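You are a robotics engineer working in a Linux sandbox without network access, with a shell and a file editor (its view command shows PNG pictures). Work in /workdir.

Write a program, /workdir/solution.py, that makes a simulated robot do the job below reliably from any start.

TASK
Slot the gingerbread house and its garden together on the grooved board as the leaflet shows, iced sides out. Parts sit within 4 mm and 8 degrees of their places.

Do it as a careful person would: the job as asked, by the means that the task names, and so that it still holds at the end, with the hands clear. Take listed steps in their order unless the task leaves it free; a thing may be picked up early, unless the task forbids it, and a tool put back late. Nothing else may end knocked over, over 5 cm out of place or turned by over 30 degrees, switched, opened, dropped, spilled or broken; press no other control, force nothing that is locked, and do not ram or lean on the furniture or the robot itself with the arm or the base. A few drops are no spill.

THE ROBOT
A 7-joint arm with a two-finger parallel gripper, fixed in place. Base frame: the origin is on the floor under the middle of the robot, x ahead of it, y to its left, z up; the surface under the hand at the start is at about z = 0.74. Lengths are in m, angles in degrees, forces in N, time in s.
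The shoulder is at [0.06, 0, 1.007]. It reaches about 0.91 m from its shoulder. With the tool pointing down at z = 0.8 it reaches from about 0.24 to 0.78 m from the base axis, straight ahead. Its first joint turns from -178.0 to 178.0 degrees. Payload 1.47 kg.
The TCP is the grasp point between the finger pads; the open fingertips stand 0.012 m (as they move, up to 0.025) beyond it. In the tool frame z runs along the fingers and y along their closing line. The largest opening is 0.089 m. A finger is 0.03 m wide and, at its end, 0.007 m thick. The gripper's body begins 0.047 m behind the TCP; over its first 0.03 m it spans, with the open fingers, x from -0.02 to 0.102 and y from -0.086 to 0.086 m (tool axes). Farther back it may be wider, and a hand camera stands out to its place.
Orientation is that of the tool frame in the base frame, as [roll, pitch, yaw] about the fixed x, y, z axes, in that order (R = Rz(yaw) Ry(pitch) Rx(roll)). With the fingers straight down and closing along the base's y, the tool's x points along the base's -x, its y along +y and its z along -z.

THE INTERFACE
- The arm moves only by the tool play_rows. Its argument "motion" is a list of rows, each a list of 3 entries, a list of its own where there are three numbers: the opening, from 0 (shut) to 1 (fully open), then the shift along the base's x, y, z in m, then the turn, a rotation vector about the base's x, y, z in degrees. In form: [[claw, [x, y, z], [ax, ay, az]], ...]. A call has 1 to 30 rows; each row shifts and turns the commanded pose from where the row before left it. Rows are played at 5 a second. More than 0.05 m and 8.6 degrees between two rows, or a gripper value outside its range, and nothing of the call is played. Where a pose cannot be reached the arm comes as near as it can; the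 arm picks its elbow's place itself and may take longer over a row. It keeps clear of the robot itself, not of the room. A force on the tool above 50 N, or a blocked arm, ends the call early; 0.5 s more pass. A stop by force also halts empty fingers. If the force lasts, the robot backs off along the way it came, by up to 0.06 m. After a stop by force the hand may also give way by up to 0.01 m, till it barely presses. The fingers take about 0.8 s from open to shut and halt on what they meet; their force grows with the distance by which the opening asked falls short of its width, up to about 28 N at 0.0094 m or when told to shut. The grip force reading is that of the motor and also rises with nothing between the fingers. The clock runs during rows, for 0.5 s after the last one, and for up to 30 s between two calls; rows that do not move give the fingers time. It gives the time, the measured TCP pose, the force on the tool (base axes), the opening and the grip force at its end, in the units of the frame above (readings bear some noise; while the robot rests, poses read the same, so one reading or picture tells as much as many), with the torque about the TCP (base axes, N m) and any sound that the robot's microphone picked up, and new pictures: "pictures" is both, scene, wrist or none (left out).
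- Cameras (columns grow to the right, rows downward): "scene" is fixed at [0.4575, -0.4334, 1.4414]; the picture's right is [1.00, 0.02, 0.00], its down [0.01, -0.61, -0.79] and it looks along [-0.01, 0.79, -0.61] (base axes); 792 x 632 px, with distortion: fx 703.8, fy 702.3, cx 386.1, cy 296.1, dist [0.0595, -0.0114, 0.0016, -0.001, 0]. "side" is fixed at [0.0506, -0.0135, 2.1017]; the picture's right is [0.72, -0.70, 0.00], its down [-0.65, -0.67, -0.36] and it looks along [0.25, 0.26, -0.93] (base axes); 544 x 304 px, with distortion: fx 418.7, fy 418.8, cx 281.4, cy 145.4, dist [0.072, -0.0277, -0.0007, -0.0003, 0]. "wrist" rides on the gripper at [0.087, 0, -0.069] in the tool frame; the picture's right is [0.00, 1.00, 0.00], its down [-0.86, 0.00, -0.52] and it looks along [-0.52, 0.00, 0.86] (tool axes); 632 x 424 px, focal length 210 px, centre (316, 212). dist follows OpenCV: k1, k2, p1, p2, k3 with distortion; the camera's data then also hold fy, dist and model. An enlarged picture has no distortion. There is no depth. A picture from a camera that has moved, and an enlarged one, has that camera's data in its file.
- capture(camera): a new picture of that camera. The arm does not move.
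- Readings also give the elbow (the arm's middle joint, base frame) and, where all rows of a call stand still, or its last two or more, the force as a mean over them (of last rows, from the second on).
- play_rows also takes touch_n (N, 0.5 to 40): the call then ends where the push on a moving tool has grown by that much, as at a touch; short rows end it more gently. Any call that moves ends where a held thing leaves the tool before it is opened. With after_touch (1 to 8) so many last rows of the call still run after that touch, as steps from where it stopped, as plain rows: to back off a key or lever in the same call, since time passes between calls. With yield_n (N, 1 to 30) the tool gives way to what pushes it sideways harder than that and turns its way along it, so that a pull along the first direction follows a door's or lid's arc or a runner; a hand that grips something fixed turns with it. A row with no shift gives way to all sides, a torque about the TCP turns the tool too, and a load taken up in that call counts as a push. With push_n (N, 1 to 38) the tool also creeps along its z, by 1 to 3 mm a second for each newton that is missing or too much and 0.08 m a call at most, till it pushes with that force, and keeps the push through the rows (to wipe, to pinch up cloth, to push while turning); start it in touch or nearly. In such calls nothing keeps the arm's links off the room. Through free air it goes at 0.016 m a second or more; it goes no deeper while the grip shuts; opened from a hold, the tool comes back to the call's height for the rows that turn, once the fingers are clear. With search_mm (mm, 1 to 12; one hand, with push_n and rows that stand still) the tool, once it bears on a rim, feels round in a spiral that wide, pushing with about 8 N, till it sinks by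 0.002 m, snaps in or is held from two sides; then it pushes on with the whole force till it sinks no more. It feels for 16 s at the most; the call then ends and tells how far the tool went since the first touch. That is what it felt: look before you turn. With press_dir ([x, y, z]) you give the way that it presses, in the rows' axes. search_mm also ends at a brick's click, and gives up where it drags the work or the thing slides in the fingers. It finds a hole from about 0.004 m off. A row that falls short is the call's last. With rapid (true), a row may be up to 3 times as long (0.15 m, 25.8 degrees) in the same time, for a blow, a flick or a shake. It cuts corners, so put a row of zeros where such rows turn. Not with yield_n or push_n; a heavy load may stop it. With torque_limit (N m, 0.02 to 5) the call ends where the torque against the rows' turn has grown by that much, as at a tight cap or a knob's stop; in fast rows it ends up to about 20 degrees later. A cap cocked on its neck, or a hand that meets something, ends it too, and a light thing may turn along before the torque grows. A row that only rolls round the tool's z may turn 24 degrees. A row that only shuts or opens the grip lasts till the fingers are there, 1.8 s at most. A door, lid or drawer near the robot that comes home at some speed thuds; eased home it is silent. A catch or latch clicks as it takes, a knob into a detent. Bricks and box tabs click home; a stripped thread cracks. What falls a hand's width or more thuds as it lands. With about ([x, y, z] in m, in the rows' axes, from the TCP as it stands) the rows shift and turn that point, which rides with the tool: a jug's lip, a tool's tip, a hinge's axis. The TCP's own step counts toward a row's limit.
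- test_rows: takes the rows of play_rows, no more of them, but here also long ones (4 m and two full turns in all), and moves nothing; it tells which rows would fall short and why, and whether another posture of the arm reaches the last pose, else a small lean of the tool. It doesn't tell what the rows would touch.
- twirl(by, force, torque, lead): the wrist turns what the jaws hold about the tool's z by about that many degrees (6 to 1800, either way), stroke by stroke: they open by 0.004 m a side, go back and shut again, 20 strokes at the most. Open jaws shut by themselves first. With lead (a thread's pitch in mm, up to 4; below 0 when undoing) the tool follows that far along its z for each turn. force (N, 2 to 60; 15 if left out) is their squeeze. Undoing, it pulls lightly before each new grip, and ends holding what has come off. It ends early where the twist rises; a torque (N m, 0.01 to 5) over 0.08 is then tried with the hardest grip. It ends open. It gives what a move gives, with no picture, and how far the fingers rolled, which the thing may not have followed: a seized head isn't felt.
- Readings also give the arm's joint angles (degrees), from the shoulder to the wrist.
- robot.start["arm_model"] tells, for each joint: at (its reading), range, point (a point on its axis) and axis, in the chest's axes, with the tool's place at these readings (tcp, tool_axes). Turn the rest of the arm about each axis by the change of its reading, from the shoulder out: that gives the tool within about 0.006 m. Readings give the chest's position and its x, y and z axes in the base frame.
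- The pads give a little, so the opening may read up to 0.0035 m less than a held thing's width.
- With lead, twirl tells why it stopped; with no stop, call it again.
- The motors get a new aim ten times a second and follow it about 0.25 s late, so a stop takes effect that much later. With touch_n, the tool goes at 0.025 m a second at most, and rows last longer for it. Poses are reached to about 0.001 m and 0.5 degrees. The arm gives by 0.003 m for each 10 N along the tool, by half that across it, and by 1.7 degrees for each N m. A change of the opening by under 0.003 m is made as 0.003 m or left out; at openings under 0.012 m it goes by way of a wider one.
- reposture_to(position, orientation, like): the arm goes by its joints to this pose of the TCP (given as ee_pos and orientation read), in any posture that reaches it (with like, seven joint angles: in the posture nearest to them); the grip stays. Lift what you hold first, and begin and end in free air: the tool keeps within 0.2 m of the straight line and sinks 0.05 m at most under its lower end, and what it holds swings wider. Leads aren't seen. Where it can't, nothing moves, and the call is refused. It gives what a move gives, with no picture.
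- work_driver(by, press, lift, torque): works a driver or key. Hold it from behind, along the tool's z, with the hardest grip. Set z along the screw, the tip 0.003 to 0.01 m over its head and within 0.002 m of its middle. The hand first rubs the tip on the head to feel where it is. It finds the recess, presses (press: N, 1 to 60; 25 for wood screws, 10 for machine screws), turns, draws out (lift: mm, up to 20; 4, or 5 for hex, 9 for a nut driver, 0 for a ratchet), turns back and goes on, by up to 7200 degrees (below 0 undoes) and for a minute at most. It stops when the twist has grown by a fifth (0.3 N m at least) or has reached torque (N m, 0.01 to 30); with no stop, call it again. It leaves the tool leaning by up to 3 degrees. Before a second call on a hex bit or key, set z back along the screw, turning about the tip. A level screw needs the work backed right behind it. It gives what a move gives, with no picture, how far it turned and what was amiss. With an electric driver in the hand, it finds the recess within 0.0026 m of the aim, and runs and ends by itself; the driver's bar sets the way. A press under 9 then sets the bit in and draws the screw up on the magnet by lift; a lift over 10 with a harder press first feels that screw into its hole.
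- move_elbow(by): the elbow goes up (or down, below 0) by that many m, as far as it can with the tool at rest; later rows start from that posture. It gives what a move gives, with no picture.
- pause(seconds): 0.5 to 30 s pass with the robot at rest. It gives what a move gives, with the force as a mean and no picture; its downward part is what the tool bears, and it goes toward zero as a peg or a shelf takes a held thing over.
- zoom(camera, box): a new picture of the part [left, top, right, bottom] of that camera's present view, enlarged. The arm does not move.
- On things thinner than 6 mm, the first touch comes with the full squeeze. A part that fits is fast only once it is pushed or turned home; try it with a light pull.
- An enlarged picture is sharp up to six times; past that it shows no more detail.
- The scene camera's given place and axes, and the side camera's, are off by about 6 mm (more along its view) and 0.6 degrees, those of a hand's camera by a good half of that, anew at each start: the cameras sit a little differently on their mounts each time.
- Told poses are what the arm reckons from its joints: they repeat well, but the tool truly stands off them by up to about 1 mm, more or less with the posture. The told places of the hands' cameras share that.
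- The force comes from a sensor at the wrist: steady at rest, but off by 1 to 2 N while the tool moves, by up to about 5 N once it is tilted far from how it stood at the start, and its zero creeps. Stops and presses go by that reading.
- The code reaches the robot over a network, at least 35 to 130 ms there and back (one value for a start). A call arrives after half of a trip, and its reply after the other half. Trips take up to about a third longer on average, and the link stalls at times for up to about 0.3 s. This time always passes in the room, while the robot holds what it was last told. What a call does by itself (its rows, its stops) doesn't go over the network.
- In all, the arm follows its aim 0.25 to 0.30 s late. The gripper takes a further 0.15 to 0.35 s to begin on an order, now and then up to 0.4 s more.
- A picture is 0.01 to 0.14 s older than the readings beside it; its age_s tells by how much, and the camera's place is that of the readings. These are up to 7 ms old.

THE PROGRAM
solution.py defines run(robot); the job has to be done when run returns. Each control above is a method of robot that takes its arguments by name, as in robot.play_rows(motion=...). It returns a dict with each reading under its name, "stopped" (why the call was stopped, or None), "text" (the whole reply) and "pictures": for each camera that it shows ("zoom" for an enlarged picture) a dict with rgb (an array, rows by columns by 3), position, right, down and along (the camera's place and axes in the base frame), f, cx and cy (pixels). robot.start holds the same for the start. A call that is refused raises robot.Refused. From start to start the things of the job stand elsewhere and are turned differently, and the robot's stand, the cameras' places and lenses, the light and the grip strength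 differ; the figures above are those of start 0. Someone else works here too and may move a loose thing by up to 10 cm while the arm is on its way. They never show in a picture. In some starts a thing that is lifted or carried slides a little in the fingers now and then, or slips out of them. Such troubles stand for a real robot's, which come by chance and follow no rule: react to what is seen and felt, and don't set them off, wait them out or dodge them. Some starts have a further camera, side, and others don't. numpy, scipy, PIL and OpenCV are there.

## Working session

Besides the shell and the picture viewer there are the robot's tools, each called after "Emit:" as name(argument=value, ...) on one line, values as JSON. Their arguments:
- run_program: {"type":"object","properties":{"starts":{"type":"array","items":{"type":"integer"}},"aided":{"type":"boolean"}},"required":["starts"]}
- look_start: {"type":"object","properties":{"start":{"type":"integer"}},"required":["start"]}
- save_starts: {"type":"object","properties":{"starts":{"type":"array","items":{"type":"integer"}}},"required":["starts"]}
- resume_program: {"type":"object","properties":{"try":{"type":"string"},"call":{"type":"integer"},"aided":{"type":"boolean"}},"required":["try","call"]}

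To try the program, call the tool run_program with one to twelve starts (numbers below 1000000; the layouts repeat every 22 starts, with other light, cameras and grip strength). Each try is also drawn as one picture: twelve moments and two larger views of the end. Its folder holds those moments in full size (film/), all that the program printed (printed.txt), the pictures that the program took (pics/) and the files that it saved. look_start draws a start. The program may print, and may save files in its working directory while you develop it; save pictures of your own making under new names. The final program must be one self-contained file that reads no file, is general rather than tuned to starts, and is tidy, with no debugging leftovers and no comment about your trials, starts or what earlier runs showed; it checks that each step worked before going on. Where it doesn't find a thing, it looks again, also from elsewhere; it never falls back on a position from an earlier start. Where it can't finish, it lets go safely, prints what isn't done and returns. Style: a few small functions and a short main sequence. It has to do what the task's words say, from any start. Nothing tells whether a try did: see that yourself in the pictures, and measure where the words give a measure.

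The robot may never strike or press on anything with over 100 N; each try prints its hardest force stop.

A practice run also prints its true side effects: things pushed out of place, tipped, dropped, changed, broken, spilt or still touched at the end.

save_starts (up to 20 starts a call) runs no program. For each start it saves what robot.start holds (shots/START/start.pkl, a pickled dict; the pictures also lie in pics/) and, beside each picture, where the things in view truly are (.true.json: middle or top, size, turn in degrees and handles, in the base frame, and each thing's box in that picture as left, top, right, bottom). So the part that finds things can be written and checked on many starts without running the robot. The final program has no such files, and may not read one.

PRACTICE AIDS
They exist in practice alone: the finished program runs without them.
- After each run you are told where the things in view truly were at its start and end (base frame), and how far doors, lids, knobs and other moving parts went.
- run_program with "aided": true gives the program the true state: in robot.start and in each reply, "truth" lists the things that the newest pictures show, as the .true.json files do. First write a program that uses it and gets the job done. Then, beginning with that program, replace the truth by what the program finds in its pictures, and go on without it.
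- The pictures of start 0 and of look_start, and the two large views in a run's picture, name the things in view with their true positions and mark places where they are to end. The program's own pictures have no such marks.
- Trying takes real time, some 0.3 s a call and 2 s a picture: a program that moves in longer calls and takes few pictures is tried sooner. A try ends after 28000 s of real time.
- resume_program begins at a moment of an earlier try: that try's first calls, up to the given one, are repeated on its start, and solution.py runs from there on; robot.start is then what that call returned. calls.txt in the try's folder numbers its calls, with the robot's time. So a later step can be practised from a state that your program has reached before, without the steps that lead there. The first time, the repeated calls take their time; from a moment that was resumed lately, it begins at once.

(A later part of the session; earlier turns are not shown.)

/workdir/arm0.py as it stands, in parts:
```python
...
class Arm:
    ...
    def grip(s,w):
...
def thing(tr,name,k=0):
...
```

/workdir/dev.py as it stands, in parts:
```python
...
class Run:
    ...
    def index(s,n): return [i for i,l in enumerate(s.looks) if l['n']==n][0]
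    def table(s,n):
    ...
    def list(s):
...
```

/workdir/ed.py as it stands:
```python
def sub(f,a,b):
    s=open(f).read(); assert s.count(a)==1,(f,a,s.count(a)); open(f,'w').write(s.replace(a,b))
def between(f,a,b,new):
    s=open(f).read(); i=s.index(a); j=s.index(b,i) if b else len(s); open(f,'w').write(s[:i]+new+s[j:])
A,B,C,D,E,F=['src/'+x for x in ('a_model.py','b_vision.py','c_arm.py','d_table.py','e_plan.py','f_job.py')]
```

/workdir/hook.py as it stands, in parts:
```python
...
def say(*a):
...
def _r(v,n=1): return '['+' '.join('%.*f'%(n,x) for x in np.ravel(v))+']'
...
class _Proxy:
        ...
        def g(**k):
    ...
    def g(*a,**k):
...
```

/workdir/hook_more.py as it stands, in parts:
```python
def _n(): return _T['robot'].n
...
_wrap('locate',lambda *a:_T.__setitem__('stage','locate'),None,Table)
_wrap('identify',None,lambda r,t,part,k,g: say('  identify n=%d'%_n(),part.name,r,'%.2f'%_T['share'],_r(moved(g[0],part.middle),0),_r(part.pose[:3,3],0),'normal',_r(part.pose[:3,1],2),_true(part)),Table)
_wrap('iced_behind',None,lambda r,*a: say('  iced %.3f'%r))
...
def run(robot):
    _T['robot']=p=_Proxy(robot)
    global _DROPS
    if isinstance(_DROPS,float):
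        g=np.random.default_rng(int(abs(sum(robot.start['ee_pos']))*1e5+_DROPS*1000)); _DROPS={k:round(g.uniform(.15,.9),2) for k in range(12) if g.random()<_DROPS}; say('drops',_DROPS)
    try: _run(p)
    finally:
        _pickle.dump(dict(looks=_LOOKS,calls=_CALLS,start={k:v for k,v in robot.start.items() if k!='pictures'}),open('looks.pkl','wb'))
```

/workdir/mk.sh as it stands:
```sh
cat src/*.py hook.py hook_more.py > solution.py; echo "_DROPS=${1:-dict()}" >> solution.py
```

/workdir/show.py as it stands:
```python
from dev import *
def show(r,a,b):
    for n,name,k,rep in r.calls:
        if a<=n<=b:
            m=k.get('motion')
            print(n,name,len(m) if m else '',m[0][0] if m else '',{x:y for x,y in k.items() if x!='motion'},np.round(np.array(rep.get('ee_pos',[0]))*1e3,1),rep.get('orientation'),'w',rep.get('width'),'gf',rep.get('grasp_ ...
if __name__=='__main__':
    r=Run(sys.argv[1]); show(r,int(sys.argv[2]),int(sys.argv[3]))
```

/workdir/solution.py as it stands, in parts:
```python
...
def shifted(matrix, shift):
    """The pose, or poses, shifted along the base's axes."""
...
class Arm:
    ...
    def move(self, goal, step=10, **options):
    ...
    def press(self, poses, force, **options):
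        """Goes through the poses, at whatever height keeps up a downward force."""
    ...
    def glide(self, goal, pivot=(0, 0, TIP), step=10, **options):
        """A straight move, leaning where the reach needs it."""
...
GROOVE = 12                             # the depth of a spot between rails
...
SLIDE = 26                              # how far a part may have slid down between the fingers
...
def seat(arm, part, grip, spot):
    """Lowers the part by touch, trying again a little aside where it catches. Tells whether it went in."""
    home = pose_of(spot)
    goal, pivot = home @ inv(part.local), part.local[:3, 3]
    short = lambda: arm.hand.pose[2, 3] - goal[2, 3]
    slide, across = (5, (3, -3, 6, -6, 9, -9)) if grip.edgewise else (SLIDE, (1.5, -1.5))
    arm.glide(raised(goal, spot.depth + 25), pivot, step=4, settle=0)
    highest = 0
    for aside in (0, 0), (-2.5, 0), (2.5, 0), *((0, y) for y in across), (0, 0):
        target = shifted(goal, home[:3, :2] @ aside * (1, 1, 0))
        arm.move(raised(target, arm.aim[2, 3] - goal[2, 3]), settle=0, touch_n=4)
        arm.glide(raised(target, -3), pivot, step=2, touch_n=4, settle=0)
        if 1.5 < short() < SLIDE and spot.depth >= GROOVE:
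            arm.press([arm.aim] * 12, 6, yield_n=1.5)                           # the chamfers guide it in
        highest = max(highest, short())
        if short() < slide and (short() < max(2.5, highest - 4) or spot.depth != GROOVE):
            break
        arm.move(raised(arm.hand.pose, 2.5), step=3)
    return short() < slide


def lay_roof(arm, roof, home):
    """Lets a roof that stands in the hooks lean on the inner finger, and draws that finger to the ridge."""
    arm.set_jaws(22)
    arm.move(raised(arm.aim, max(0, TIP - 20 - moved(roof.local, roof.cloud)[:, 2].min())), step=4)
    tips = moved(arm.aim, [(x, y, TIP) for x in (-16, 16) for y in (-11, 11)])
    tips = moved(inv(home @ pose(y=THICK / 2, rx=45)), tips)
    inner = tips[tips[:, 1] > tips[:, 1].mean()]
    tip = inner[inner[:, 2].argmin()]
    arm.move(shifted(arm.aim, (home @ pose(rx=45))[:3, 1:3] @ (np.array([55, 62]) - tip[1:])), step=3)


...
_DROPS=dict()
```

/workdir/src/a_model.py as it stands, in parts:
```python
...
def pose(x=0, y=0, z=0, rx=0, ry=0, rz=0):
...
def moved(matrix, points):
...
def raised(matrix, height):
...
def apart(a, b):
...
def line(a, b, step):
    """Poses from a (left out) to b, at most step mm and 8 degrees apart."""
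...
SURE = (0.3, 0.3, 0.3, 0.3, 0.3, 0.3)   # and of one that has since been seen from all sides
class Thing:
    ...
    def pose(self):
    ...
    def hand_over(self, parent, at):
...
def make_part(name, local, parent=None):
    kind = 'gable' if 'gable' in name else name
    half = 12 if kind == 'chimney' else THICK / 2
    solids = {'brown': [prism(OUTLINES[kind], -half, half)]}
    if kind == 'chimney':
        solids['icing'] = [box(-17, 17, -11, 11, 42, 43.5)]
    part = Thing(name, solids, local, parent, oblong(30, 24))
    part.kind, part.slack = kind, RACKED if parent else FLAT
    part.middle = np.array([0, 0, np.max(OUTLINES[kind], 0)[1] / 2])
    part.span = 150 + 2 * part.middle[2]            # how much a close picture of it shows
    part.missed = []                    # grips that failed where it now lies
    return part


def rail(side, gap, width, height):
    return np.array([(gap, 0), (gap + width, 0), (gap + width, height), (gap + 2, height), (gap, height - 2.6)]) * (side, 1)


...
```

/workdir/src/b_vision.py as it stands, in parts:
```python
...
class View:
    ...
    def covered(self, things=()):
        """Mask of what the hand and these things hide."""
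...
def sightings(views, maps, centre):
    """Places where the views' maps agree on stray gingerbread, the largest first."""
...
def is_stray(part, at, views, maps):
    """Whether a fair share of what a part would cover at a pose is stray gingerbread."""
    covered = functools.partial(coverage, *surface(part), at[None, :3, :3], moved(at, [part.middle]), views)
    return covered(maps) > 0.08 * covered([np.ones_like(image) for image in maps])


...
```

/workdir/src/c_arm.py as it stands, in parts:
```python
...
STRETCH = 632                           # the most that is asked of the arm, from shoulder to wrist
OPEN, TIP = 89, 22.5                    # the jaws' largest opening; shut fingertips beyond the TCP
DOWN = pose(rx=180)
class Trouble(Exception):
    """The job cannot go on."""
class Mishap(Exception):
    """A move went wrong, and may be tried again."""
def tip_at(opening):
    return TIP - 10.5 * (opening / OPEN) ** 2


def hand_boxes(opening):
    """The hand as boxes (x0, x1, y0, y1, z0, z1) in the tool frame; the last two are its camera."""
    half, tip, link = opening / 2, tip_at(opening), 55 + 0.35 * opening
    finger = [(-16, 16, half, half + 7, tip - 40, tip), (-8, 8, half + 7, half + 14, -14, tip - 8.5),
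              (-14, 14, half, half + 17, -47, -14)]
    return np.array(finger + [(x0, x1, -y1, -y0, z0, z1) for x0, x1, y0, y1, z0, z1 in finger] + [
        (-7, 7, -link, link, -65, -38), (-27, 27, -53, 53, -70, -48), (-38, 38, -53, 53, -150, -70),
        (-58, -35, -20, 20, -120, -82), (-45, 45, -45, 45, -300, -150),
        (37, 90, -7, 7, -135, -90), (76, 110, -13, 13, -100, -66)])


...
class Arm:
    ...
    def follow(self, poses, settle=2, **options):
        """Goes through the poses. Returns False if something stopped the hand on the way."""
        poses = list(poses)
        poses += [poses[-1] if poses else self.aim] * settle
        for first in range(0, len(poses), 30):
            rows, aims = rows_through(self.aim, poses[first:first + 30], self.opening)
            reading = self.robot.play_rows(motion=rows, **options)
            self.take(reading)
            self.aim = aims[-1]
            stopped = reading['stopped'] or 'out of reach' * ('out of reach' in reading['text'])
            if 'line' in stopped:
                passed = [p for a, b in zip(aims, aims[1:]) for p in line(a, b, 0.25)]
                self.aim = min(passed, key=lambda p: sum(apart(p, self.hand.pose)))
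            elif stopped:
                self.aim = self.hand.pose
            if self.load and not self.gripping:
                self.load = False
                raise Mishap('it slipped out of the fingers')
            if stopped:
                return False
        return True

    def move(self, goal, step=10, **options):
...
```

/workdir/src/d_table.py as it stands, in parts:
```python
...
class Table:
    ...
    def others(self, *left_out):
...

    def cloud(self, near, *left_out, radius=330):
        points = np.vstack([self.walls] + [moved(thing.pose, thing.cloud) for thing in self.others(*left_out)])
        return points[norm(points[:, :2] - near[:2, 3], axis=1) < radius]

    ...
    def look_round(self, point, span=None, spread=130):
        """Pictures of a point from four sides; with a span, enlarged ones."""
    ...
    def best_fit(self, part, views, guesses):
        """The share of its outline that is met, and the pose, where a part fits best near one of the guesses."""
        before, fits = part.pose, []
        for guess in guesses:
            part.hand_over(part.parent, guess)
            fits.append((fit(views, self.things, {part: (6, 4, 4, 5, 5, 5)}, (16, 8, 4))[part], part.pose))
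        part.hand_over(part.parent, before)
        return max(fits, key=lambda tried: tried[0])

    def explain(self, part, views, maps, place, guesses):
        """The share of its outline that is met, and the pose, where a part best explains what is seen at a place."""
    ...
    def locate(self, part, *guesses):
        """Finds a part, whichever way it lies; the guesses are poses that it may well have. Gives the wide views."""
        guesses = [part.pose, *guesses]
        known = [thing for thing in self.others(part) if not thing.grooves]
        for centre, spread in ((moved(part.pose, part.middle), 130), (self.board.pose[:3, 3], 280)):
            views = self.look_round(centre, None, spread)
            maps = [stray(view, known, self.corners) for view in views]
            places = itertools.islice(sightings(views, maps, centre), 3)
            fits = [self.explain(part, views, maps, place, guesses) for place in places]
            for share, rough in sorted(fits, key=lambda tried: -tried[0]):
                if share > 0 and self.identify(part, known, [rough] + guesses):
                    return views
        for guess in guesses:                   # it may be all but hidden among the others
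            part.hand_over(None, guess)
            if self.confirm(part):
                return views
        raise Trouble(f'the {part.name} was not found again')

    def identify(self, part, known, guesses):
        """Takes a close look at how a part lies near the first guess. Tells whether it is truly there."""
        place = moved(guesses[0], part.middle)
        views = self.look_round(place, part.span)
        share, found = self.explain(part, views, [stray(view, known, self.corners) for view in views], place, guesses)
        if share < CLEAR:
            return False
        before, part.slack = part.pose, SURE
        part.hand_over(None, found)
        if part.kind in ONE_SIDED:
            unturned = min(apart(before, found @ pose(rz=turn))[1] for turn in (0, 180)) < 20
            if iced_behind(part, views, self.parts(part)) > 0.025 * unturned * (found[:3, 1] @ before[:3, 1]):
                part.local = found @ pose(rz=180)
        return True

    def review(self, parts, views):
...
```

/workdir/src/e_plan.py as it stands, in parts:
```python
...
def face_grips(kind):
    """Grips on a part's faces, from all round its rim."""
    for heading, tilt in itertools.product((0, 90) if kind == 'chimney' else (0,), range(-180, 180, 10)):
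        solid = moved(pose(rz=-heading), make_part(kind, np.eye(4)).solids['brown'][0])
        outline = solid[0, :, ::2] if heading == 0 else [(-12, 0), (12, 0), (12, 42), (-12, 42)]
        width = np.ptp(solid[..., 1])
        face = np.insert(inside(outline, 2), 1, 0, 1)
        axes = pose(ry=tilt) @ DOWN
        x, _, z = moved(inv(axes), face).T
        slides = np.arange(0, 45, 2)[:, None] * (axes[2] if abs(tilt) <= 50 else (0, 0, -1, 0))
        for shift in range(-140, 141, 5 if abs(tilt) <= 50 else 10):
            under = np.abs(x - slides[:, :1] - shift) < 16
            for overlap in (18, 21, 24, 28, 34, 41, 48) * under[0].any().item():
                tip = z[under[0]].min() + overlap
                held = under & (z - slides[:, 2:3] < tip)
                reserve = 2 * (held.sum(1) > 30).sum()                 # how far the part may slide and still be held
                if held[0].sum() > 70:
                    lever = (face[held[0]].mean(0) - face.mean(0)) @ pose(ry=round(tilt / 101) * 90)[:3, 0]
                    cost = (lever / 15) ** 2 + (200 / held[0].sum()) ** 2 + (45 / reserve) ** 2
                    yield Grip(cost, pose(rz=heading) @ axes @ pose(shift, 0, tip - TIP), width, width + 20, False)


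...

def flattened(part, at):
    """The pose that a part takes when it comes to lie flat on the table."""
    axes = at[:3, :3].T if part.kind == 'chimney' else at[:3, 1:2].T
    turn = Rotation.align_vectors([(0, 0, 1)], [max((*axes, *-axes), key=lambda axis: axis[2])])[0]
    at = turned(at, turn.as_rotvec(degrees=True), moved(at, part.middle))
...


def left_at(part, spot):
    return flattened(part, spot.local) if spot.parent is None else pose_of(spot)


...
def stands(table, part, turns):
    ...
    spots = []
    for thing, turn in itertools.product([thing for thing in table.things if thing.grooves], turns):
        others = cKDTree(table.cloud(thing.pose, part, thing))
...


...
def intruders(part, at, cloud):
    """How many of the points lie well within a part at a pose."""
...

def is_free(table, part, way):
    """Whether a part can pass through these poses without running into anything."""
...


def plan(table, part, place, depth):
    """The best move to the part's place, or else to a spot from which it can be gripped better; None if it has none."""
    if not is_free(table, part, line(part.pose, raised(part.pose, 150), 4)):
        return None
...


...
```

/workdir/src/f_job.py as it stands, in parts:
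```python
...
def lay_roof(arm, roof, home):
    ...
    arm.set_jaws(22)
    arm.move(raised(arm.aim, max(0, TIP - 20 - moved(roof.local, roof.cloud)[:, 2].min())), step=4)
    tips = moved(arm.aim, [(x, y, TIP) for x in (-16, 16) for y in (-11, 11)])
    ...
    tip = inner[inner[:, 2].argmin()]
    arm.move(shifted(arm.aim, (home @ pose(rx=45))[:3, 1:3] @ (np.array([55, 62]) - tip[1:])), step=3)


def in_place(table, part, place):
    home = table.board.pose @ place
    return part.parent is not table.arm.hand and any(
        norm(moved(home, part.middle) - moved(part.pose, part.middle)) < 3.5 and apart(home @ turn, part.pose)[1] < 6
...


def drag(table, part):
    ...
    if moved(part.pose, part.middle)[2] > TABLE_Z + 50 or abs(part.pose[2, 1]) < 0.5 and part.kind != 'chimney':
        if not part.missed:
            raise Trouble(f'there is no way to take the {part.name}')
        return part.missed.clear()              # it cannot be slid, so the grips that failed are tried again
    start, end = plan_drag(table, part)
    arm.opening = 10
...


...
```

```bash
cd /workdir && cat t_plan.py | head -60; python3 - <<'EOF'
from ed import *
sub(C,"OPEN, TIP = 89, 22.5 ","OPEN, TIP = 89, 24.5 ")
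sub(C,"    return TIP - 10.5 * (opening / OPEN) ** 2",'''    """How far the fingertips stand beyond the TCP; they swing on an arc."""
    return math.sqrt(52 ** 2 - (opening / 2 - 10) ** 2) - 27''')
sub(C,"(-8, 8, half + 7, half + 14, -14, tip - 8.5)","(-8, 8, half + 7, half + 14, -14, tip - 10)")
sub(E,"(18, 21, 24, 28, 34, 41, 48)","(18, 20, 23, 26, 30, 36, 43, 50)")
sub(F,"TIP - 20 - moved","TIP - 22 - moved")
sub(F,"np.array([55, 62])","np.array([55, 60])")
sub(B,"return covered(maps) > 0.08 * covered(","return covered([image.clip(0) for image in maps]) > 0.12 * covered(")
EOF
grep -n "TIP" src/*.py | cut -c1-170
```

```text
from dev import *
def table_at(s,k):
    """the table of start s with the first k steps done; gives table, part, step"""
    things,corners,walls=pickle.load(open(f'/tmp/table{s}.pkl','rb'))
    arm,V,tr=survey_data(s); arm.can_go=lambda *a:True
    t=Table(arm); t.corners,t.walls=corners,walls
    t.things=[t.board]+make_rack(*RACKS[0])+make_rack(*RACKS[1])+[make_leaflet(),make_part('chimney',pose())]
    for x,(n,l) in zip(t.things,things): assert n==x.name; x.local=l
    spare=sorted(t.things,key=lambda x:to_polar(x.pose)[1])
    for i,(name,place,depth) in enumerate(STEPS):
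        part=next(x for x in spare if x.name==name); spare.remove(part)
        if i==k: return t,part,STEPS[i]
        part.parent,part.local=t.board,place
def tilt(T): return round(math.degrees(math.acos(-T[2,2].clip(-1,1))))
def chain(t,part,step):
    out=[]
    for _ in range(6):
        m=plan(t,part,*step[1:])
        if m is None:
            try: st,end=plan_drag(t,part)
            except Trouble: return out+['FAIL']
            out.append('drag%d/%d'%(tilt(st),norm((end-part.pose)[:2,3]))); part.hand_over(None,end); continue
        grip,start,spot=m
        P=pose_of(spot); final=spot.parent is t.board and norm((spot.local-step[1])[:3,3])<12 and (part.kind=='roof' and spot.depth==10 or any(apart(spot.local,step[1]@a)[1]<4.5 for a in alike(part)))
        kind='home' if final else 'bed' if spot.parent is None else spot.parent.name[0]+('up' if abs(P[2,2])>.9 else 'side')
        out.append('%s%d>%s%d'%('E' if grip.edgewise else 'F',tilt(start),kind,tilt(P@grip.tool)))
        if final: return out
        part.hand_over(spot.parent,left_at(part,spot))
        if spot.parent is not None:
            z=P[:3,1]; ax=np.cross(z,(0,0,1)); part.hand_over(spot.parent,turned(P,ax/norm(ax)*-math.degrees(math.asin(z[2])),moved(P,part.middle)*(1,1,0)+(0,0,755)))
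    return out+['LOOP']
if __name__=='__main__':
  if sys.argv[1]=='plain':
    for s in map(int,sys.argv[2:]):
        t0=time.time(); print(s,*[chain(*table_at(s,k))[0].replace('home','') for k in range(12)],'%.0fs'%(time.time()-t0),flush=True)
  else:
    rng=np.random.default_rng(int(sys.argv[1]))
    for i in range(int(sys.argv[2])):
        s=rng.integers(11); k=i%12; t,part,step=table_at(s,k); t0=time.time()
        a=part.pose[:2,3]; b=(t.board.pose@step[1])[:2,3]
        tree=cKDTree(t.cloud(t.board.pose,part,radius=900))
        for _ in range(200):
            xy=a+(b-a)*rng.random()+rng.normal(size=2)*50
            L=pose(rx=rng.choice((90,-90)),rz=rng.uniform(0,360))@pose(*-part.middle)
            if len(sys.argv)>3:
                o=np.array(OUTLINES[part.kind],np.float32); h=cv2.convexHull(o)[:,0]; com=inside(o,2).mean(0); ok=[]
                for p,q in zip(h,np.roll(h,-1,0)):
                    d=(q-p)/norm(q-p)
                    if 3<(com-p)@d<norm(q-p)-3:
                        nn=np.array([d[1],-d[0]]); nn*=np.sign(nn@(com-p)); ok.append(math.degrees(math.atan2(-nn[0],nn[1])))
                ang=rng.choice(ok); L=pose(rz=rng.uniform(0,360))@pose(ry=ang)@pose(*-part.middle)
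            for z in (740,750,759,760):
                P=shifted(L,(*xy,z-moved(L,part.cloud)[:,2].min())); w=moved(P,part.cloud)
                c=t.cloud(P,part,radius=120); c=c[c[:,2]>z+.5]
                if not len(c) or cKDTree(c[:,:2]).query(w[:,:2])[0].min()>5: break
            else: continue
            break
        part.hand_over(None,P)
        print(s,part.name,z,round(ang) if len(sys.argv)>3 else '',*chain(t,part,step),'%.0fs'%(time.time()-t0),flush=True)
src/c_arm.py:5:OPEN, TIP = 89, 24.5                    # the jaws' largest opening; shut fingertips beyond the TCP
src/c_arm.py:150:    def glide(self, goal, pivot=(0, 0, TIP), step=10, **options):
src/c_arm.py:157:    def route(self, start, goal, height, pivot=(0, 0, TIP)):
src/c_arm.py:164:    def travel(self, goal, height, pivot=(0, 0, TIP)):
src/e_plan.py:66:                    yield Grip(cost, pose(rz=heading) @ axes @ pose(shift, 0, tip - TIP), width, width + 20, False)
src/e_plan.py:270:    axes = np.array([pose(rz=bearing) @ pose(ry=tilt) @ pose(rz=roll - bearing) @ DOWN @ pose(z=-TIP)
src/f_job.py:107:    arm.move(raised(arm.aim, max(0, TIP - 22 - moved(roof.local, roof.cloud)[:, 2].min())), step=4)
src/f_job.py:108:    tips = moved(arm.aim, [(x, y, TIP) for x in (-16, 16) for y in (-11, 11)])
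```

```bash
cd /workdir && python3 - <<'EOF'
from ed import *
s=open(E).read(); i=s.index("def flattened("); j=s.index("def left_at("); fl=s[i:j]; open(E,'w').write(s[:i]+s[j:])
sub(A,"def rail(side",fl+'''def settle(part):
    """Takes a part's measured pose as sure; one that lies all but flat on the table is taken to lie quite flat."""
    part.slack, flat = SURE, flattened(part, part.pose)
    if norm(moved(flat - part.pose, part.middle)) < 2.2 and apart(flat, part.pose)[1] < 8:
        part.hand_over(None, flat)


def rail(side''')
sub(D,"""            return False
        part.slack = SURE
        return True""","""            return False
        settle(part)
        return True""")
between(D,"            places = itertools.islice(sightings","        for guess in guesses:      ",'''            places = list(itertools.islice(sightings(views, maps, centre), 3))
            fits = [self.explain(part, views, maps, place, guesses) for place in places]
            for (share, rough), place in sorted(zip(fits, places), key=lambda tried: -tried[0][0]):
                if self.identify(part, known, moved(rough, part.middle) if share else place, [rough] + guesses):
                    return views
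''')
sub(D,"        raise Trouble(f'the {part.name} was not found again')","        self.things.remove(part)\n        raise Trouble(f'the {part.name} was not found again')")
between(D,"    def identify(self","        views = self.look_round(place",'''    def identify(self, part, known, place, guesses):
        """Takes a close look at what lies at a place. Tells whether it is the part, and measures it if so."""
''')
sub(D,"""        before, part.slack = part.pose, SURE
        part.hand_over(None, found)
""","""        before = part.pose
        part.hand_over(None, found)
""")
sub(D,"""                part.local = found @ pose(rz=180)
        return True""","""                part.local = found @ pose(rz=180)
        settle(part)
        return True""")
between(E,"def is_free(","def plan(",'''def is_free(table, part, way, *left_out):
    """Whether a part can pass through these poses without running into anything."""
    cloud = table.cloud(part.pose, part, *left_out)
    return max(intruders(part, at, cloud) for at in way) <= intruders(part, part.pose, cloud) + 1


''')
sub(E,"line(part.pose, raised(part.pose, 150), 4)):","line(part.pose, raised(part.pose, 150), 4), *table.holders()):")
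sub(E,"itertools.product([thing for thing in table.things if thing.grooves], turns)","itertools.product(table.holders(), turns)")
sub(D,"    def cloud(self,","""    def holders(self):
        return [thing for thing in self.things if thing.grooves]

    def cloud(self,""")
sub(D,"known = [thing for thing in self.others(part) if not thing.grooves]","known = self.others(part, *self.holders())")
sub(F,"return part.parent is not table.arm.hand and any(","return part in table.things and part.parent is not table.arm.hand and any(")
between(F,"        if not part.missed:","    start, end = plan_drag","""        part.missed = []
        raise Mishap('there was no way to take it')
""")
for f in ('hook.py','hook_more.py'):
    s=open(f).read()
    s=s.replace("lambda r,t,part,k,g: say('  identify n=%d'%_n(),part.name,r,'%.2f'%_T['share'],_r(moved(g[0],part.middle),0)","lambda r,t,part,k,pl,g: say('  identify n=%d'%_n(),part.name,r,'%.2f'%_T['share'],_r(pl,0)")
    open(f,'w').write(s)
EOF
python3 show.py 032_start6 378 386 | cut -c1-230; (python3 t_plan.py plain 0 1 2 3 4 5 > /tmp/a.txt & python3 t_plan.py plain 6 7 8 9 10 > /tmp/b.txt; wait); cat /tmp/a.txt /tmp/b.txt
```

```text
378 capture   {'camera': 'wrist'} [0.] None w None gf None F None None None
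379 play_rows 2 0.48 {} [555.5  82.2 823.4] [-179.9, 38.9, -136.8] w 0.0473 gf 13.9 F [-0.3, -0.2, 0.2] None [23.0, 11.9, -16.6, 135.6, 91.8, 24.6, 60.2]
380 play_rows 1 0.48 {'touch_n': 4} [555.6  82.  823.4] [-179.9, 38.9, -136.9] w 0.0473 gf 14.1 F [-0.1, -0.2, 0.3] None [23.0, 11.9, -16.6, 135.5, 91.8, 24.6, 60.2]
381 play_rows 21 0.48 {'touch_n': 4} [555.7  82.2 797.3] [-179.8, 39.0, -136.7] w 0.0469 gf 13.5 F [-0.2, -0.2, 1.3] stopped in row 17: the force on the tool changed b [22.2, 16.3, -16.0, 134.2, 98.8, 25.7, 53.2]
382 play_rows 12 0.48 {'push_n': 6, 'press_dir': [0, 0, -1], 'yield_n': 1.5} [556.7  82.7 796.8] [-179.8, 39.5, -136.7] w 0.0469 gf 13.0 F [0.7, 0.4, 5.1] None [22.0, 16.5, -15.9, 134.0, 99.5, 26.2, 52.4]
383 play_rows 4 0.48 {} [555.6  82.  799.1] [179.9, 39.0, -136.9] w 0.046 gf 11.2 F [0.1, -0.1, 0.2] None [22.1, 16.0, -15.9, 134.3, 97.8, 25.8, 54.1]
384 play_rows 1 0.48 {'touch_n': 4} [552.4  83.1 799.6] [-179.8, 38.0, -136.7] w 0.046 gf 11.6 F [0.0, -0.1, 0.1] None [22.6, 15.4, -15.7, 134.7, 96.7, 24.6, 55.5]
385 play_rows 8 0.48 {'touch_n': 4} [553.1  83.2 798.1] [-180.0, 38.3, -136.8] w 0.0411 gf 0.0 F [0.0, 0.0, 0.3] stopped in row 3: the force on the tool changed by [22.4, 15.8, -15.7, 134.5, 97.2, 25.1, 54.9]
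386 play_rows 8 0.48 {} [552.5  83.2 858.8] [-179.9, 38.3, -136.7] w 0.0411 gf 0.0 F [-0.2, -0.2, 0.4] None [23.3, 5.6, -16.4, 137.6, 80.1, 23.2, 71.7]
0 F30>30 F20>20 F0>0 F0>0 F0>14 F10>17 F0>0 F20>20 F0>0 F10>11 F10>11 F10>10 43s
1 F41>40 F20>20 F0>0 F0>0 F0>14 F20>24 F0>0 F20>20 F0>0 F10>11 F10>11 F10>10 51s
2 F10>10 F0>0 F0>0 F0>0 F0>14 F0>14 F0>0 F20>20 F0>0 F10>11 F10>11 F10>10 44s
3 F0>0 F0>0 F0>0 F0>0 F0>14 F0>14 F0>0 F20>20 F0>0 F10>11 F10>11 F10>10 43s
4 F20>20 F20>20 F0>0 F0>0 F0>14 F10>17 F30>30 F20>20 F10>10 F10>11 F10>11 F10>10 27s
5 F41>40 F0>0 F0>0 F0>0 F0>14 F30>33 F10>10 F20>20 F0>0 F10>11 F10>11 F10>10 53s
6 F20>20 F0>0 F0>0 F0>0 F0>14 F0>14 F10>10 F20>20 F0>0 F10>11 F10>11 F10>10 50s
7 F20>20 F30>30 F0>0 F0>0 F0>14 F0>14 F10>10 F20>20 F0>0 F10>11 F10>11 F10>10 59s
8 F20>20 F0>0 F0>0 F0>0 F0>14 F10>17 F0>0 F20>20 F0>0 F10>11 F10>11 F10>10 33s
9 F10>10 F0>0 F0>0 F0>0 F0>14 F0>14 F0>0 F10>10 F0>0 F10>11 F10>11 F10>10 43s
10 F10>10 F0>0 F0>0 F0>0 F0>14 F0>14 F10>10 F20>20 F0>0 F10>11 F10>11 F10>10 50s
```

```bash
cd /workdir && python3 - <<'EOF'
from ed import *
between(F,"    slide, across = ","def lay_roof",'''    asides = [(0, 0), (-2.5, 0), (2.5, 0), (0, 1.5), (0, -1.5), (0, 0)]
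    slide, force = SLIDE, 4
    if grip.edgewise:                           # such a hold is less exact, and bears less
        asides[1:1], slide, force = [(0, y) for y in (3, -3, 6, -6)], 6, 2.5
    arm.glide(raised(goal, spot.depth + 25), pivot, step=4, settle=0)
    highest = 0
    for aside in asides:
        target = shifted(goal, home[:3, :2] @ aside * (1, 1, 0))
        arm.move(raised(target, arm.aim[2, 3] - goal[2, 3]), settle=0, touch_n=force)
        arm.glide(raised(target, -3), pivot, step=force / 2, touch_n=force, settle=0)
        if 1.5 < short() < slide and spot.depth >= GROOVE and not grip.edgewise:
            arm.press([arm.aim] * 12, 6, yield_n=1.5)                           # the chamfers guide it in
        highest = max(highest, short())
        if short() < slide and (short() < max(2.5, highest - 4) or spot.depth != GROOVE):
            break
        arm.move(raised(arm.hand.pose, 2.5), step=3)
    return short() < slide


''')
for f in ('hook.py','hook_more.py'):
    s=open(f).read()
    s=s.replace("if isinstance(_DROPS,float):","if isinstance(_DROPS,tuple):").replace("*1e5+_DROPS*1000)","*1e5+_DROPS[0]*1000)").replace("for k in range(12) if g.random()<_DROPS}","for k in range(*_DROPS[1:]) if g.random()<_DROPS[0]}")
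    open(f,'w').write(s)
EOF
python3 t_survey.py 0; sh mk.sh '(0.7,6,12)'; python3 -c "import solution"; tail -3 solution.py
```

```text
0 boar  0.7  -0.2 wind  0.7  -0.4 door  1.1  -0.2 leaf  3.4  -0.1 chim  0.9   0.7 [1209.  686.] 45.0 2346 7.6s
    finally:
        _pickle.dump(dict(looks=_LOOKS,calls=_CALLS,start={k:v for k,v in robot.start.items() if k!='pictures'}),open('looks.pkl','wb'))
_DROPS=(0.7,6,12)
```

Emit:
run_program(starts=[22,24,25,29,30,32], aided=true)

```text
start 22: the program ran to its end; ended at 1356 s after 572 calls; force stops 0; side effects: none; picture: runs/033_start22/film.png
truly, at the start (base frame, m): grooved board middle [0.391, 0.315, 0.749], turned -143.0 degrees; gingerbread fence middle [0.159, 0.476, 0.767], turned -26.0 degrees; gingerbread dog middle [0.185, 0.526, 0.778], turned -26.0 degrees; gingerbread wall middle [0.209, 0.577, 0.787], turned -26.0 degrees; gingerbread roof middle [0.234, 0.628, 0.79], turned -26.0 degrees; gingerbread door gable middle [0.259, 0.678, 0.815], turned -26.0 degrees; gingerbread fence middle [0.578, 0.054, 0.767], turned -45.0 degrees; gingerbread short tree middle [0.616, 0.091, 0.781], turned -45.0 degrees; gingerbread tall tree middle [0.654, 0.128, 0.797], turned -45.0 degrees; gingerbread wall middle [0.692, 0.165, 0.787], turned -45.0 degrees; gingerbread roof middle [0.73, 0.202, 0.79], turned -45.0 degrees; gingerbread window gable middle [0.767, 0.24, 0.815], turned -45.0 degrees; gingerbread chimney middle [0.364, 0.514, 0.762], turned -51.0 degrees; cooling rack middle [0.673, 0.147, 0.75], turned -45.0 degrees
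truly, at the end (base frame, m): grooved board middle [0.391, 0.315, 0.749], turned -143.0 degrees; gingerbread fence middle [0.427, 0.443, 0.769], turned 37.0 degrees; gingerbread dog middle [0.281, 0.296, 0.78], turned -143.0 degrees; gingerbread wall middle [0.476, 0.349, 0.789], turned 127.0 degrees; gingerbread roof middle [0.469, 0.344, 0.855], turned 127.0 degrees; gingerbread door gable middle [0.417, 0.356, 0.817], turned -143.0 degrees; gingerbread fence middle [0.332, 0.371, 0.769], turned 37.0 degrees; gingerbread short tree middle [0.339, 0.222, 0.783], turned 37.0 degrees; gingerbread tall tree middle [0.339, 0.223, 0.799], turned -53.0 degrees; gingerbread wall middle [0.409, 0.297, 0.789], turned -53.0 degrees; gingerbread roof middle [0.415, 0.302, 0.855], turned -53.0 degrees; gingerbread window gable middle [0.467, 0.289, 0.817], turned 37.0 degrees; gingerbread chimney middle [0.457, 0.303, 0.901], turned 37.0 degrees; cooling rack middle [0.209, 0.577, 0.75], turned -26.0 degrees
Looking for the chimney: let fall.
Looking for the short tree: it could not be measured.
Looking for the short tree: let fall.
Looking for the tall tree: let fall.
Looking for the fence: let fall.
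Looking for the fence: let fall.

start 24: the program ran to its end; ended at 636 s after 295 calls; force stops 0; side effects: gb roof on the floor; gb tree low is still touched; picture: runs/033_start24/film.png
truly, at the start (base frame, m): grooved board middle [0.483, 0.265, 0.749], turned 46.0 degrees; gingerbread fence middle [0.268, 0.375, 0.767], turned -28.0 degrees; gingerbread dog middle [0.296, 0.424, 0.778], turned -28.0 degrees; gingerbread wall middle [0.322, 0.474, 0.787], turned -28.0 degrees; gingerbread roof middle [0.349, 0.524, 0.79], turned -28.0 degrees; gingerbread door gable middle [0.376, 0.573, 0.815], turned -28.0 degrees; gingerbread fence middle [0.636, -0.035, 0.767], turned -24.0 degrees; gingerbread short tree middle [0.658, 0.013, 0.781], turned -24.0 degrees; gingerbread tall tree middle [0.68, 0.061, 0.797], turned -24.0 degrees; gingerbread wall middle [0.702, 0.109, 0.787], turned -24.0 degrees; gingerbread roof middle [0.724, 0.158, 0.79], turned -24.0 degrees; gingerbread window gable middle [0.746, 0.206, 0.815], turned -24.0 degrees; gingerbread chimney middle [0.07, 0.47, 0.762], turned 17.0 degrees; cooling rack middle [0.322, 0.474, 0.75], turned -28.0 degrees; leaflet middle [0.739, 0.47, 0.873], turned -47.0 degrees
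truly, at the end (base frame, m): grooved board middle [0.483, 0.265, 0.749], turned 46.0 degrees; gingerbread fence middle [0.268, 0.376, 0.767], turned -29.0 degrees; gingerbread dog middle [0.294, 0.42, 0.778], turned -29.0 degrees; gingerbread wall middle [0.405, 0.22, 0.789], turned -45.0 degrees; gingerbread roof middle [0.323, -0.001, 0.003], turned -54.0 degrees; gingerbread door gable middle [0.464, 0.22, 0.817], turned 46.0 degrees; gingerbread fence middle [0.636, -0.036, 0.767], turned -24.0 degrees; gingerbread short tree middle [0.388, 0.261, 1.052], turned -52.0 degrees; gingerbread tall tree middle [0.68, 0.061, 0.797], turned -24.0 degrees; gingerbread wall middle [0.463, 0.28, 0.789], turned 136.0 degrees; gingerbread roof middle [0.455, 0.277, 0.855], turned 136.0 degrees; gingerbread window gable middle [0.403, 0.279, 0.818], turned -134.0 degrees; gingerbread chimney middle [0.357, 0.178, 0.762], turned 102.0 degrees; cooling rack middle [0.322, 0.474, 0.75], turned -29.0 degrees
Looking for the chimney: let fall.
Looking for the short tree: let fall.
Looking for the short tree: it slipped out of the fingers.
Stopped: the short tree was not found again. Not in place: short tree, tall tree, fence, fence, dog.

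start 25: the program ran to its end; ended at 1238 s after 525 calls; force stops 0; side effects: none; picture: runs/033_start25/film.png
truly, at the start (base frame, m): grooved board middle [0.48, -0.044, 0.749], turned -60.0 degrees; gingerbread fence middle [0.338, 0.25, 0.767], turned -91.0 degrees; gingerbread dog middle [0.394, 0.248, 0.778], turned -91.0 degrees; gingerbread wall middle [0.45, 0.248, 0.787], turned -91.0 degrees; gingerbread roof middle [0.507, 0.247, 0.79], turned -91.0 degrees; gingerbread door gable middle [0.563, 0.246, 0.815], turned -91.0 degrees; gingerbread fence middle [0.349, -0.402, 0.767], turned -71.0 degrees; gingerbread short tree middle [0.399, -0.385, 0.781], turned -71.0 degrees; gingerbread tall tree middle [0.449, -0.367, 0.797], turned -71.0 degrees; gingerbread wall middle [0.5, -0.35, 0.787], turned -71.0 degrees; gingerbread roof middle [0.55, -0.333, 0.79], turned -71.0 degrees; gingerbread window gable middle [0.6, -0.316, 0.815], turned -71.0 degrees; gingerbread chimney middle [0.358, 0.394, 0.762], turned -114.0 degrees; cooling rack middle [0.474, -0.359, 0.75], turned -71.0 degrees
truly, at the end (base frame, m): grooved board middle [0.48, -0.044, 0.749], turned -60.0 degrees; gingerbread fence middle [0.359, 0.008, 0.769], turned -61.0 degrees; gingerbread dog middle [0.487, -0.158, 0.78], turned -61.0 degrees; gingerbread wall middle [0.461, 0.044, 0.789], turned -150.0 degrees; gingerbread roof middle [0.464, 0.037, 0.855], turned -150.0 degrees; gingerbread door gable middle [0.444, -0.014, 0.817], turned -60.0 degrees; gingerbread fence middle [0.419, -0.098, 0.769], turned 120.0 degrees; gingerbread short tree middle [0.569, -0.107, 0.783], turned -60.0 degrees; gingerbread tall tree middle [0.57, -0.108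, 0.799], turned -150.0 degrees; gingerbread wall middle [0.503, -0.029, 0.789], turned 30.0 degrees; gingerbread roof middle [0.498, -0.022, 0.855], turned -150.0 degrees; gingerbread window gable middle [0.517, 0.028, 0.817], turned 120.0 degrees; gingerbread chimney middle [0.503, 0.021, 0.901], turned -60.0 degrees; cooling rack middle [0.451, 0.248, 0.75], turned -91.0 degrees; cooling rack middle [0.474, -0.359, 0.75], turned -71.0 degrees
Looking for the roof: it slipped out of the fingers.
Looking for the roof: it slipped out of the fingers.
Looking for the tall tree: let fall.
Looking for the fence: let fall.

start 29: the program ran to its end; ended at 1097 s after 470 calls; force stops 0; side effects: gb tree low is still touched; picture: runs/033_start29/film.png
truly, at the start (base frame, m): grooved board middle [0.517, 0.13, 0.749], turned 51.0 degrees; gingerbread fence middle [0.399, 0.398, 0.767], turned -71.0 degrees; gingerbread dog middle [0.453, 0.416, 0.778], turned -71.0 degrees; gingerbread wall middle [0.505, 0.435, 0.787], turned -71.0 degrees; gingerbread roof middle [0.558, 0.454, 0.79], turned -71.0 degrees; gingerbread door gable middle [0.611, 0.473, 0.815], turned -71.0 degrees; gingerbread fence middle [0.477, -0.197, 0.767], turned -88.0 degrees; gingerbread short tree middle [0.53, -0.195, 0.781], turned -88.0 degrees; gingerbread tall tree middle [0.582, -0.193, 0.797], turned -88.0 degrees; gingerbread wall middle [0.635, -0.192, 0.787], turned -88.0 degrees; gingerbread roof middle [0.688, -0.19, 0.79], turned -88.0 degrees; gingerbread window gable middle [0.741, -0.189, 0.815], turned -88.0 degrees; gingerbread chimney middle [0.407, 0.595, 0.762], turned 150.0 degrees
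truly, at the end (base frame, m): grooved board middle [0.517, 0.13, 0.749], turned 51.0 degrees; gingerbread fence middle [0.399, 0.398, 0.767], turned -71.0 degrees; gingerbread dog middle [0.453, 0.416, 0.778], turned -71.0 degrees; gingerbread wall middle [0.496, 0.144, 0.789], turned 141.0 degrees; gingerbread roof middle [0.491, 0.138, 0.855], turned 142.0 degrees; gingerbread door gable middle [0.503, 0.085, 0.817], turned 52.0 degrees; gingerbread fence middle [0.477, -0.197, 0.767], turned -88.0 degrees; gingerbread short tree middle [0.388, 0.161, 1.051], turned -65.0 degrees; gingerbread tall tree middle [0.582, -0.193, 0.797], turned -88.0 degrees; gingerbread wall middle [0.444, 0.078, 0.789], turned -39.0 degrees; gingerbread roof middle [0.45, 0.083, 0.855], turned -38.0 degrees; gingerbread window gable middle [0.437, 0.137, 0.817], turned -128.0 degrees; gingerbread chimney middle [0.451, 0.126, 0.902], turned 52.0 degrees
Looking for the chimney: let fall.
Looking for the short tree: let fall.
Looking for the short tree: it could not be gripped.
Looking for the short tree: it could not be gripped.
Looking for the short tree: it slipped out of the fingers.
Looking for the short tree: it slipped out of the fingers.
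Looking for the short tree: it could not be gripped.
Looking for the short tree: it slipped out of the fingers.
Stopped: the short tree was not found again. Not in place: short tree, tall tree, fence, fence, dog.

start 30: the program ran to its end; ended at 146 s after 60 calls; force stops 0; side effects: none; picture: runs/033_start30/film.png
truly, at the start (base frame, m): grooved board middle [0.459, -0.229, 0.749], turned 76.0 degrees; gingerbread fence middle [0.309, 0.104, 0.767], turned -84.0 degrees; gingerbread dog middle [0.365, 0.108, 0.778], turned -84.0 degrees; gingerbread wall middle [0.42, 0.115, 0.787], turned -84.0 degrees; gingerbread roof middle [0.476, 0.121, 0.79], turned -84.0 degrees; gingerbread door gable middle [0.532, 0.127, 0.815], turned -84.0 degrees; gingerbread fence middle [0.331, -0.574, 0.767], turned -78.0 degrees; gingerbread short tree middle [0.382, -0.562, 0.781], turned -78.0 degrees; gingerbread tall tree middle [0.434, -0.551, 0.797], turned -78.0 degrees; gingerbread wall middle [0.486, -0.54, 0.787], turned -78.0 degrees; gingerbread roof middle [0.538, -0.528, 0.79], turned -78.0 degrees; gingerbread window gable middle [0.59, -0.517, 0.815], turned -78.0 degrees; gingerbread chimney middle [0.642, 0.102, 0.762], turned 101.0 degrees; cooling rack middle [0.42, 0.115, 0.75], turned -84.0 degrees; leaflet middle [0.809, -0.185, 0.873], turned -98.0 degrees
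truly, at the end (base frame, m): grooved board middle [0.459, -0.229, 0.749], turned 76.0 degrees; gingerbread fence middle [0.309, 0.104, 0.767], turned -84.0 degrees; gingerbread dog middle [0.365, 0.108, 0.778], turned -84.0 degrees; gingerbread wall middle [0.42, 0.115, 0.787], turned -84.0 degrees; gingerbread roof middle [0.476, 0.121, 0.79], turned -84.0 degrees; gingerbread door gable middle [0.532, 0.127, 0.815], turned -84.0 degrees; gingerbread fence middle [0.331, -0.574, 0.767], turned -78.0 degrees; gingerbread short tree middle [0.382, -0.562, 0.781], turned -78.0 degrees; gingerbread tall tree middle [0.434, -0.551, 0.797], turned -78.0 degrees; gingerbread wall middle [0.486, -0.54, 0.787], turned -78.0 degrees; gingerbread roof middle [0.538, -0.528, 0.79], turned -78.0 degrees; gingerbread window gable middle [0.59, -0.517, 0.815], turned -78.0 degrees; gingerbread chimney middle [0.642, 0.102, 0.762], turned 101.0 degrees; cooling rack middle [0.42, 0.115, 0.75], turned -84.0 degrees
Stopped: the chimney was not found. Not in place: all parts.

start 32: the program ran to its end; ended at 994 s after 347 calls; force stops 0; side effects: none; picture: runs/033_start32/film.png
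truly, at the start (base frame, m): grooved board middle [0.481, 0.418, 0.749], turned -53.0 degrees; gingerbread fence middle [0.117, 0.453, 0.767], turned -44.0 degrees; gingerbread dog middle [0.157, 0.492, 0.778], turned -44.0 degrees; gingerbread wall middle [0.196, 0.533, 0.787], turned -44.0 degrees; gingerbread roof middle [0.235, 0.573, 0.79], turned -44.0 degrees; gingerbread door gable middle [0.275, 0.613, 0.815], turned -44.0 degrees; gingerbread fence middle [0.599, 0.045, 0.767], turned -24.0 degrees; gingerbread short tree middle [0.621, 0.093, 0.781], turned -24.0 degrees; gingerbread tall tree middle [0.642, 0.142, 0.797], turned -24.0 degrees; gingerbread wall middle [0.663, 0.191, 0.787], turned -24.0 degrees; gingerbread roof middle [0.684, 0.239, 0.79], turned -24.0 degrees; gingerbread window gable middle [0.706, 0.288, 0.815], turned -24.0 degrees; gingerbread chimney middle [0.353, 0.674, 0.762], turned -15.0 degrees; cooling rack middle [0.652, 0.166, 0.75], turned -24.0 degrees
truly, at the end (base frame, m): grooved board middle [0.481, 0.419, 0.749], turned -53.0 degrees; gingerbread fence middle [0.117, 0.453, 0.767], turned -44.0 degrees; gingerbread dog middle [0.157, 0.492, 0.778], turned -44.0 degrees; gingerbread wall middle [0.45, 0.504, 0.789], turned -143.0 degrees; gingerbread roof middle [0.455, 0.498, 0.855], turned -143.0 degrees; gingerbread door gable middle [0.441, 0.444, 0.817], turned -53.0 degrees; gingerbread fence middle [0.599, 0.045, 0.767], turned -24.0 degrees; gingerbread short tree middle [0.621, 0.139, 0.767], turned -110.0 degrees; gingerbread tall tree middle [0.661, 0.183, 0.763], turned -27.0 degrees; gingerbread wall middle [0.5, 0.436, 0.789], turned 37.0 degrees; gingerbread roof middle [0.496, 0.443, 0.855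], turned 37.0 degrees; gingerbread window gable middle [0.509, 0.495, 0.817], turned 127.0 degrees; gingerbread chimney middle [0.494, 0.484, 0.902], turned 127.0 degrees; cooling rack middle [0.652, 0.166, 0.75], turned -24.0 degrees
Looking for the roof: its place could not be measured.
Looking for the chimney: let fall.
Looking for the short tree: let fall.
Stopped: there is no way to get at the short tree. Not in place: short tree, tall tree, fence, fence, dog.
```

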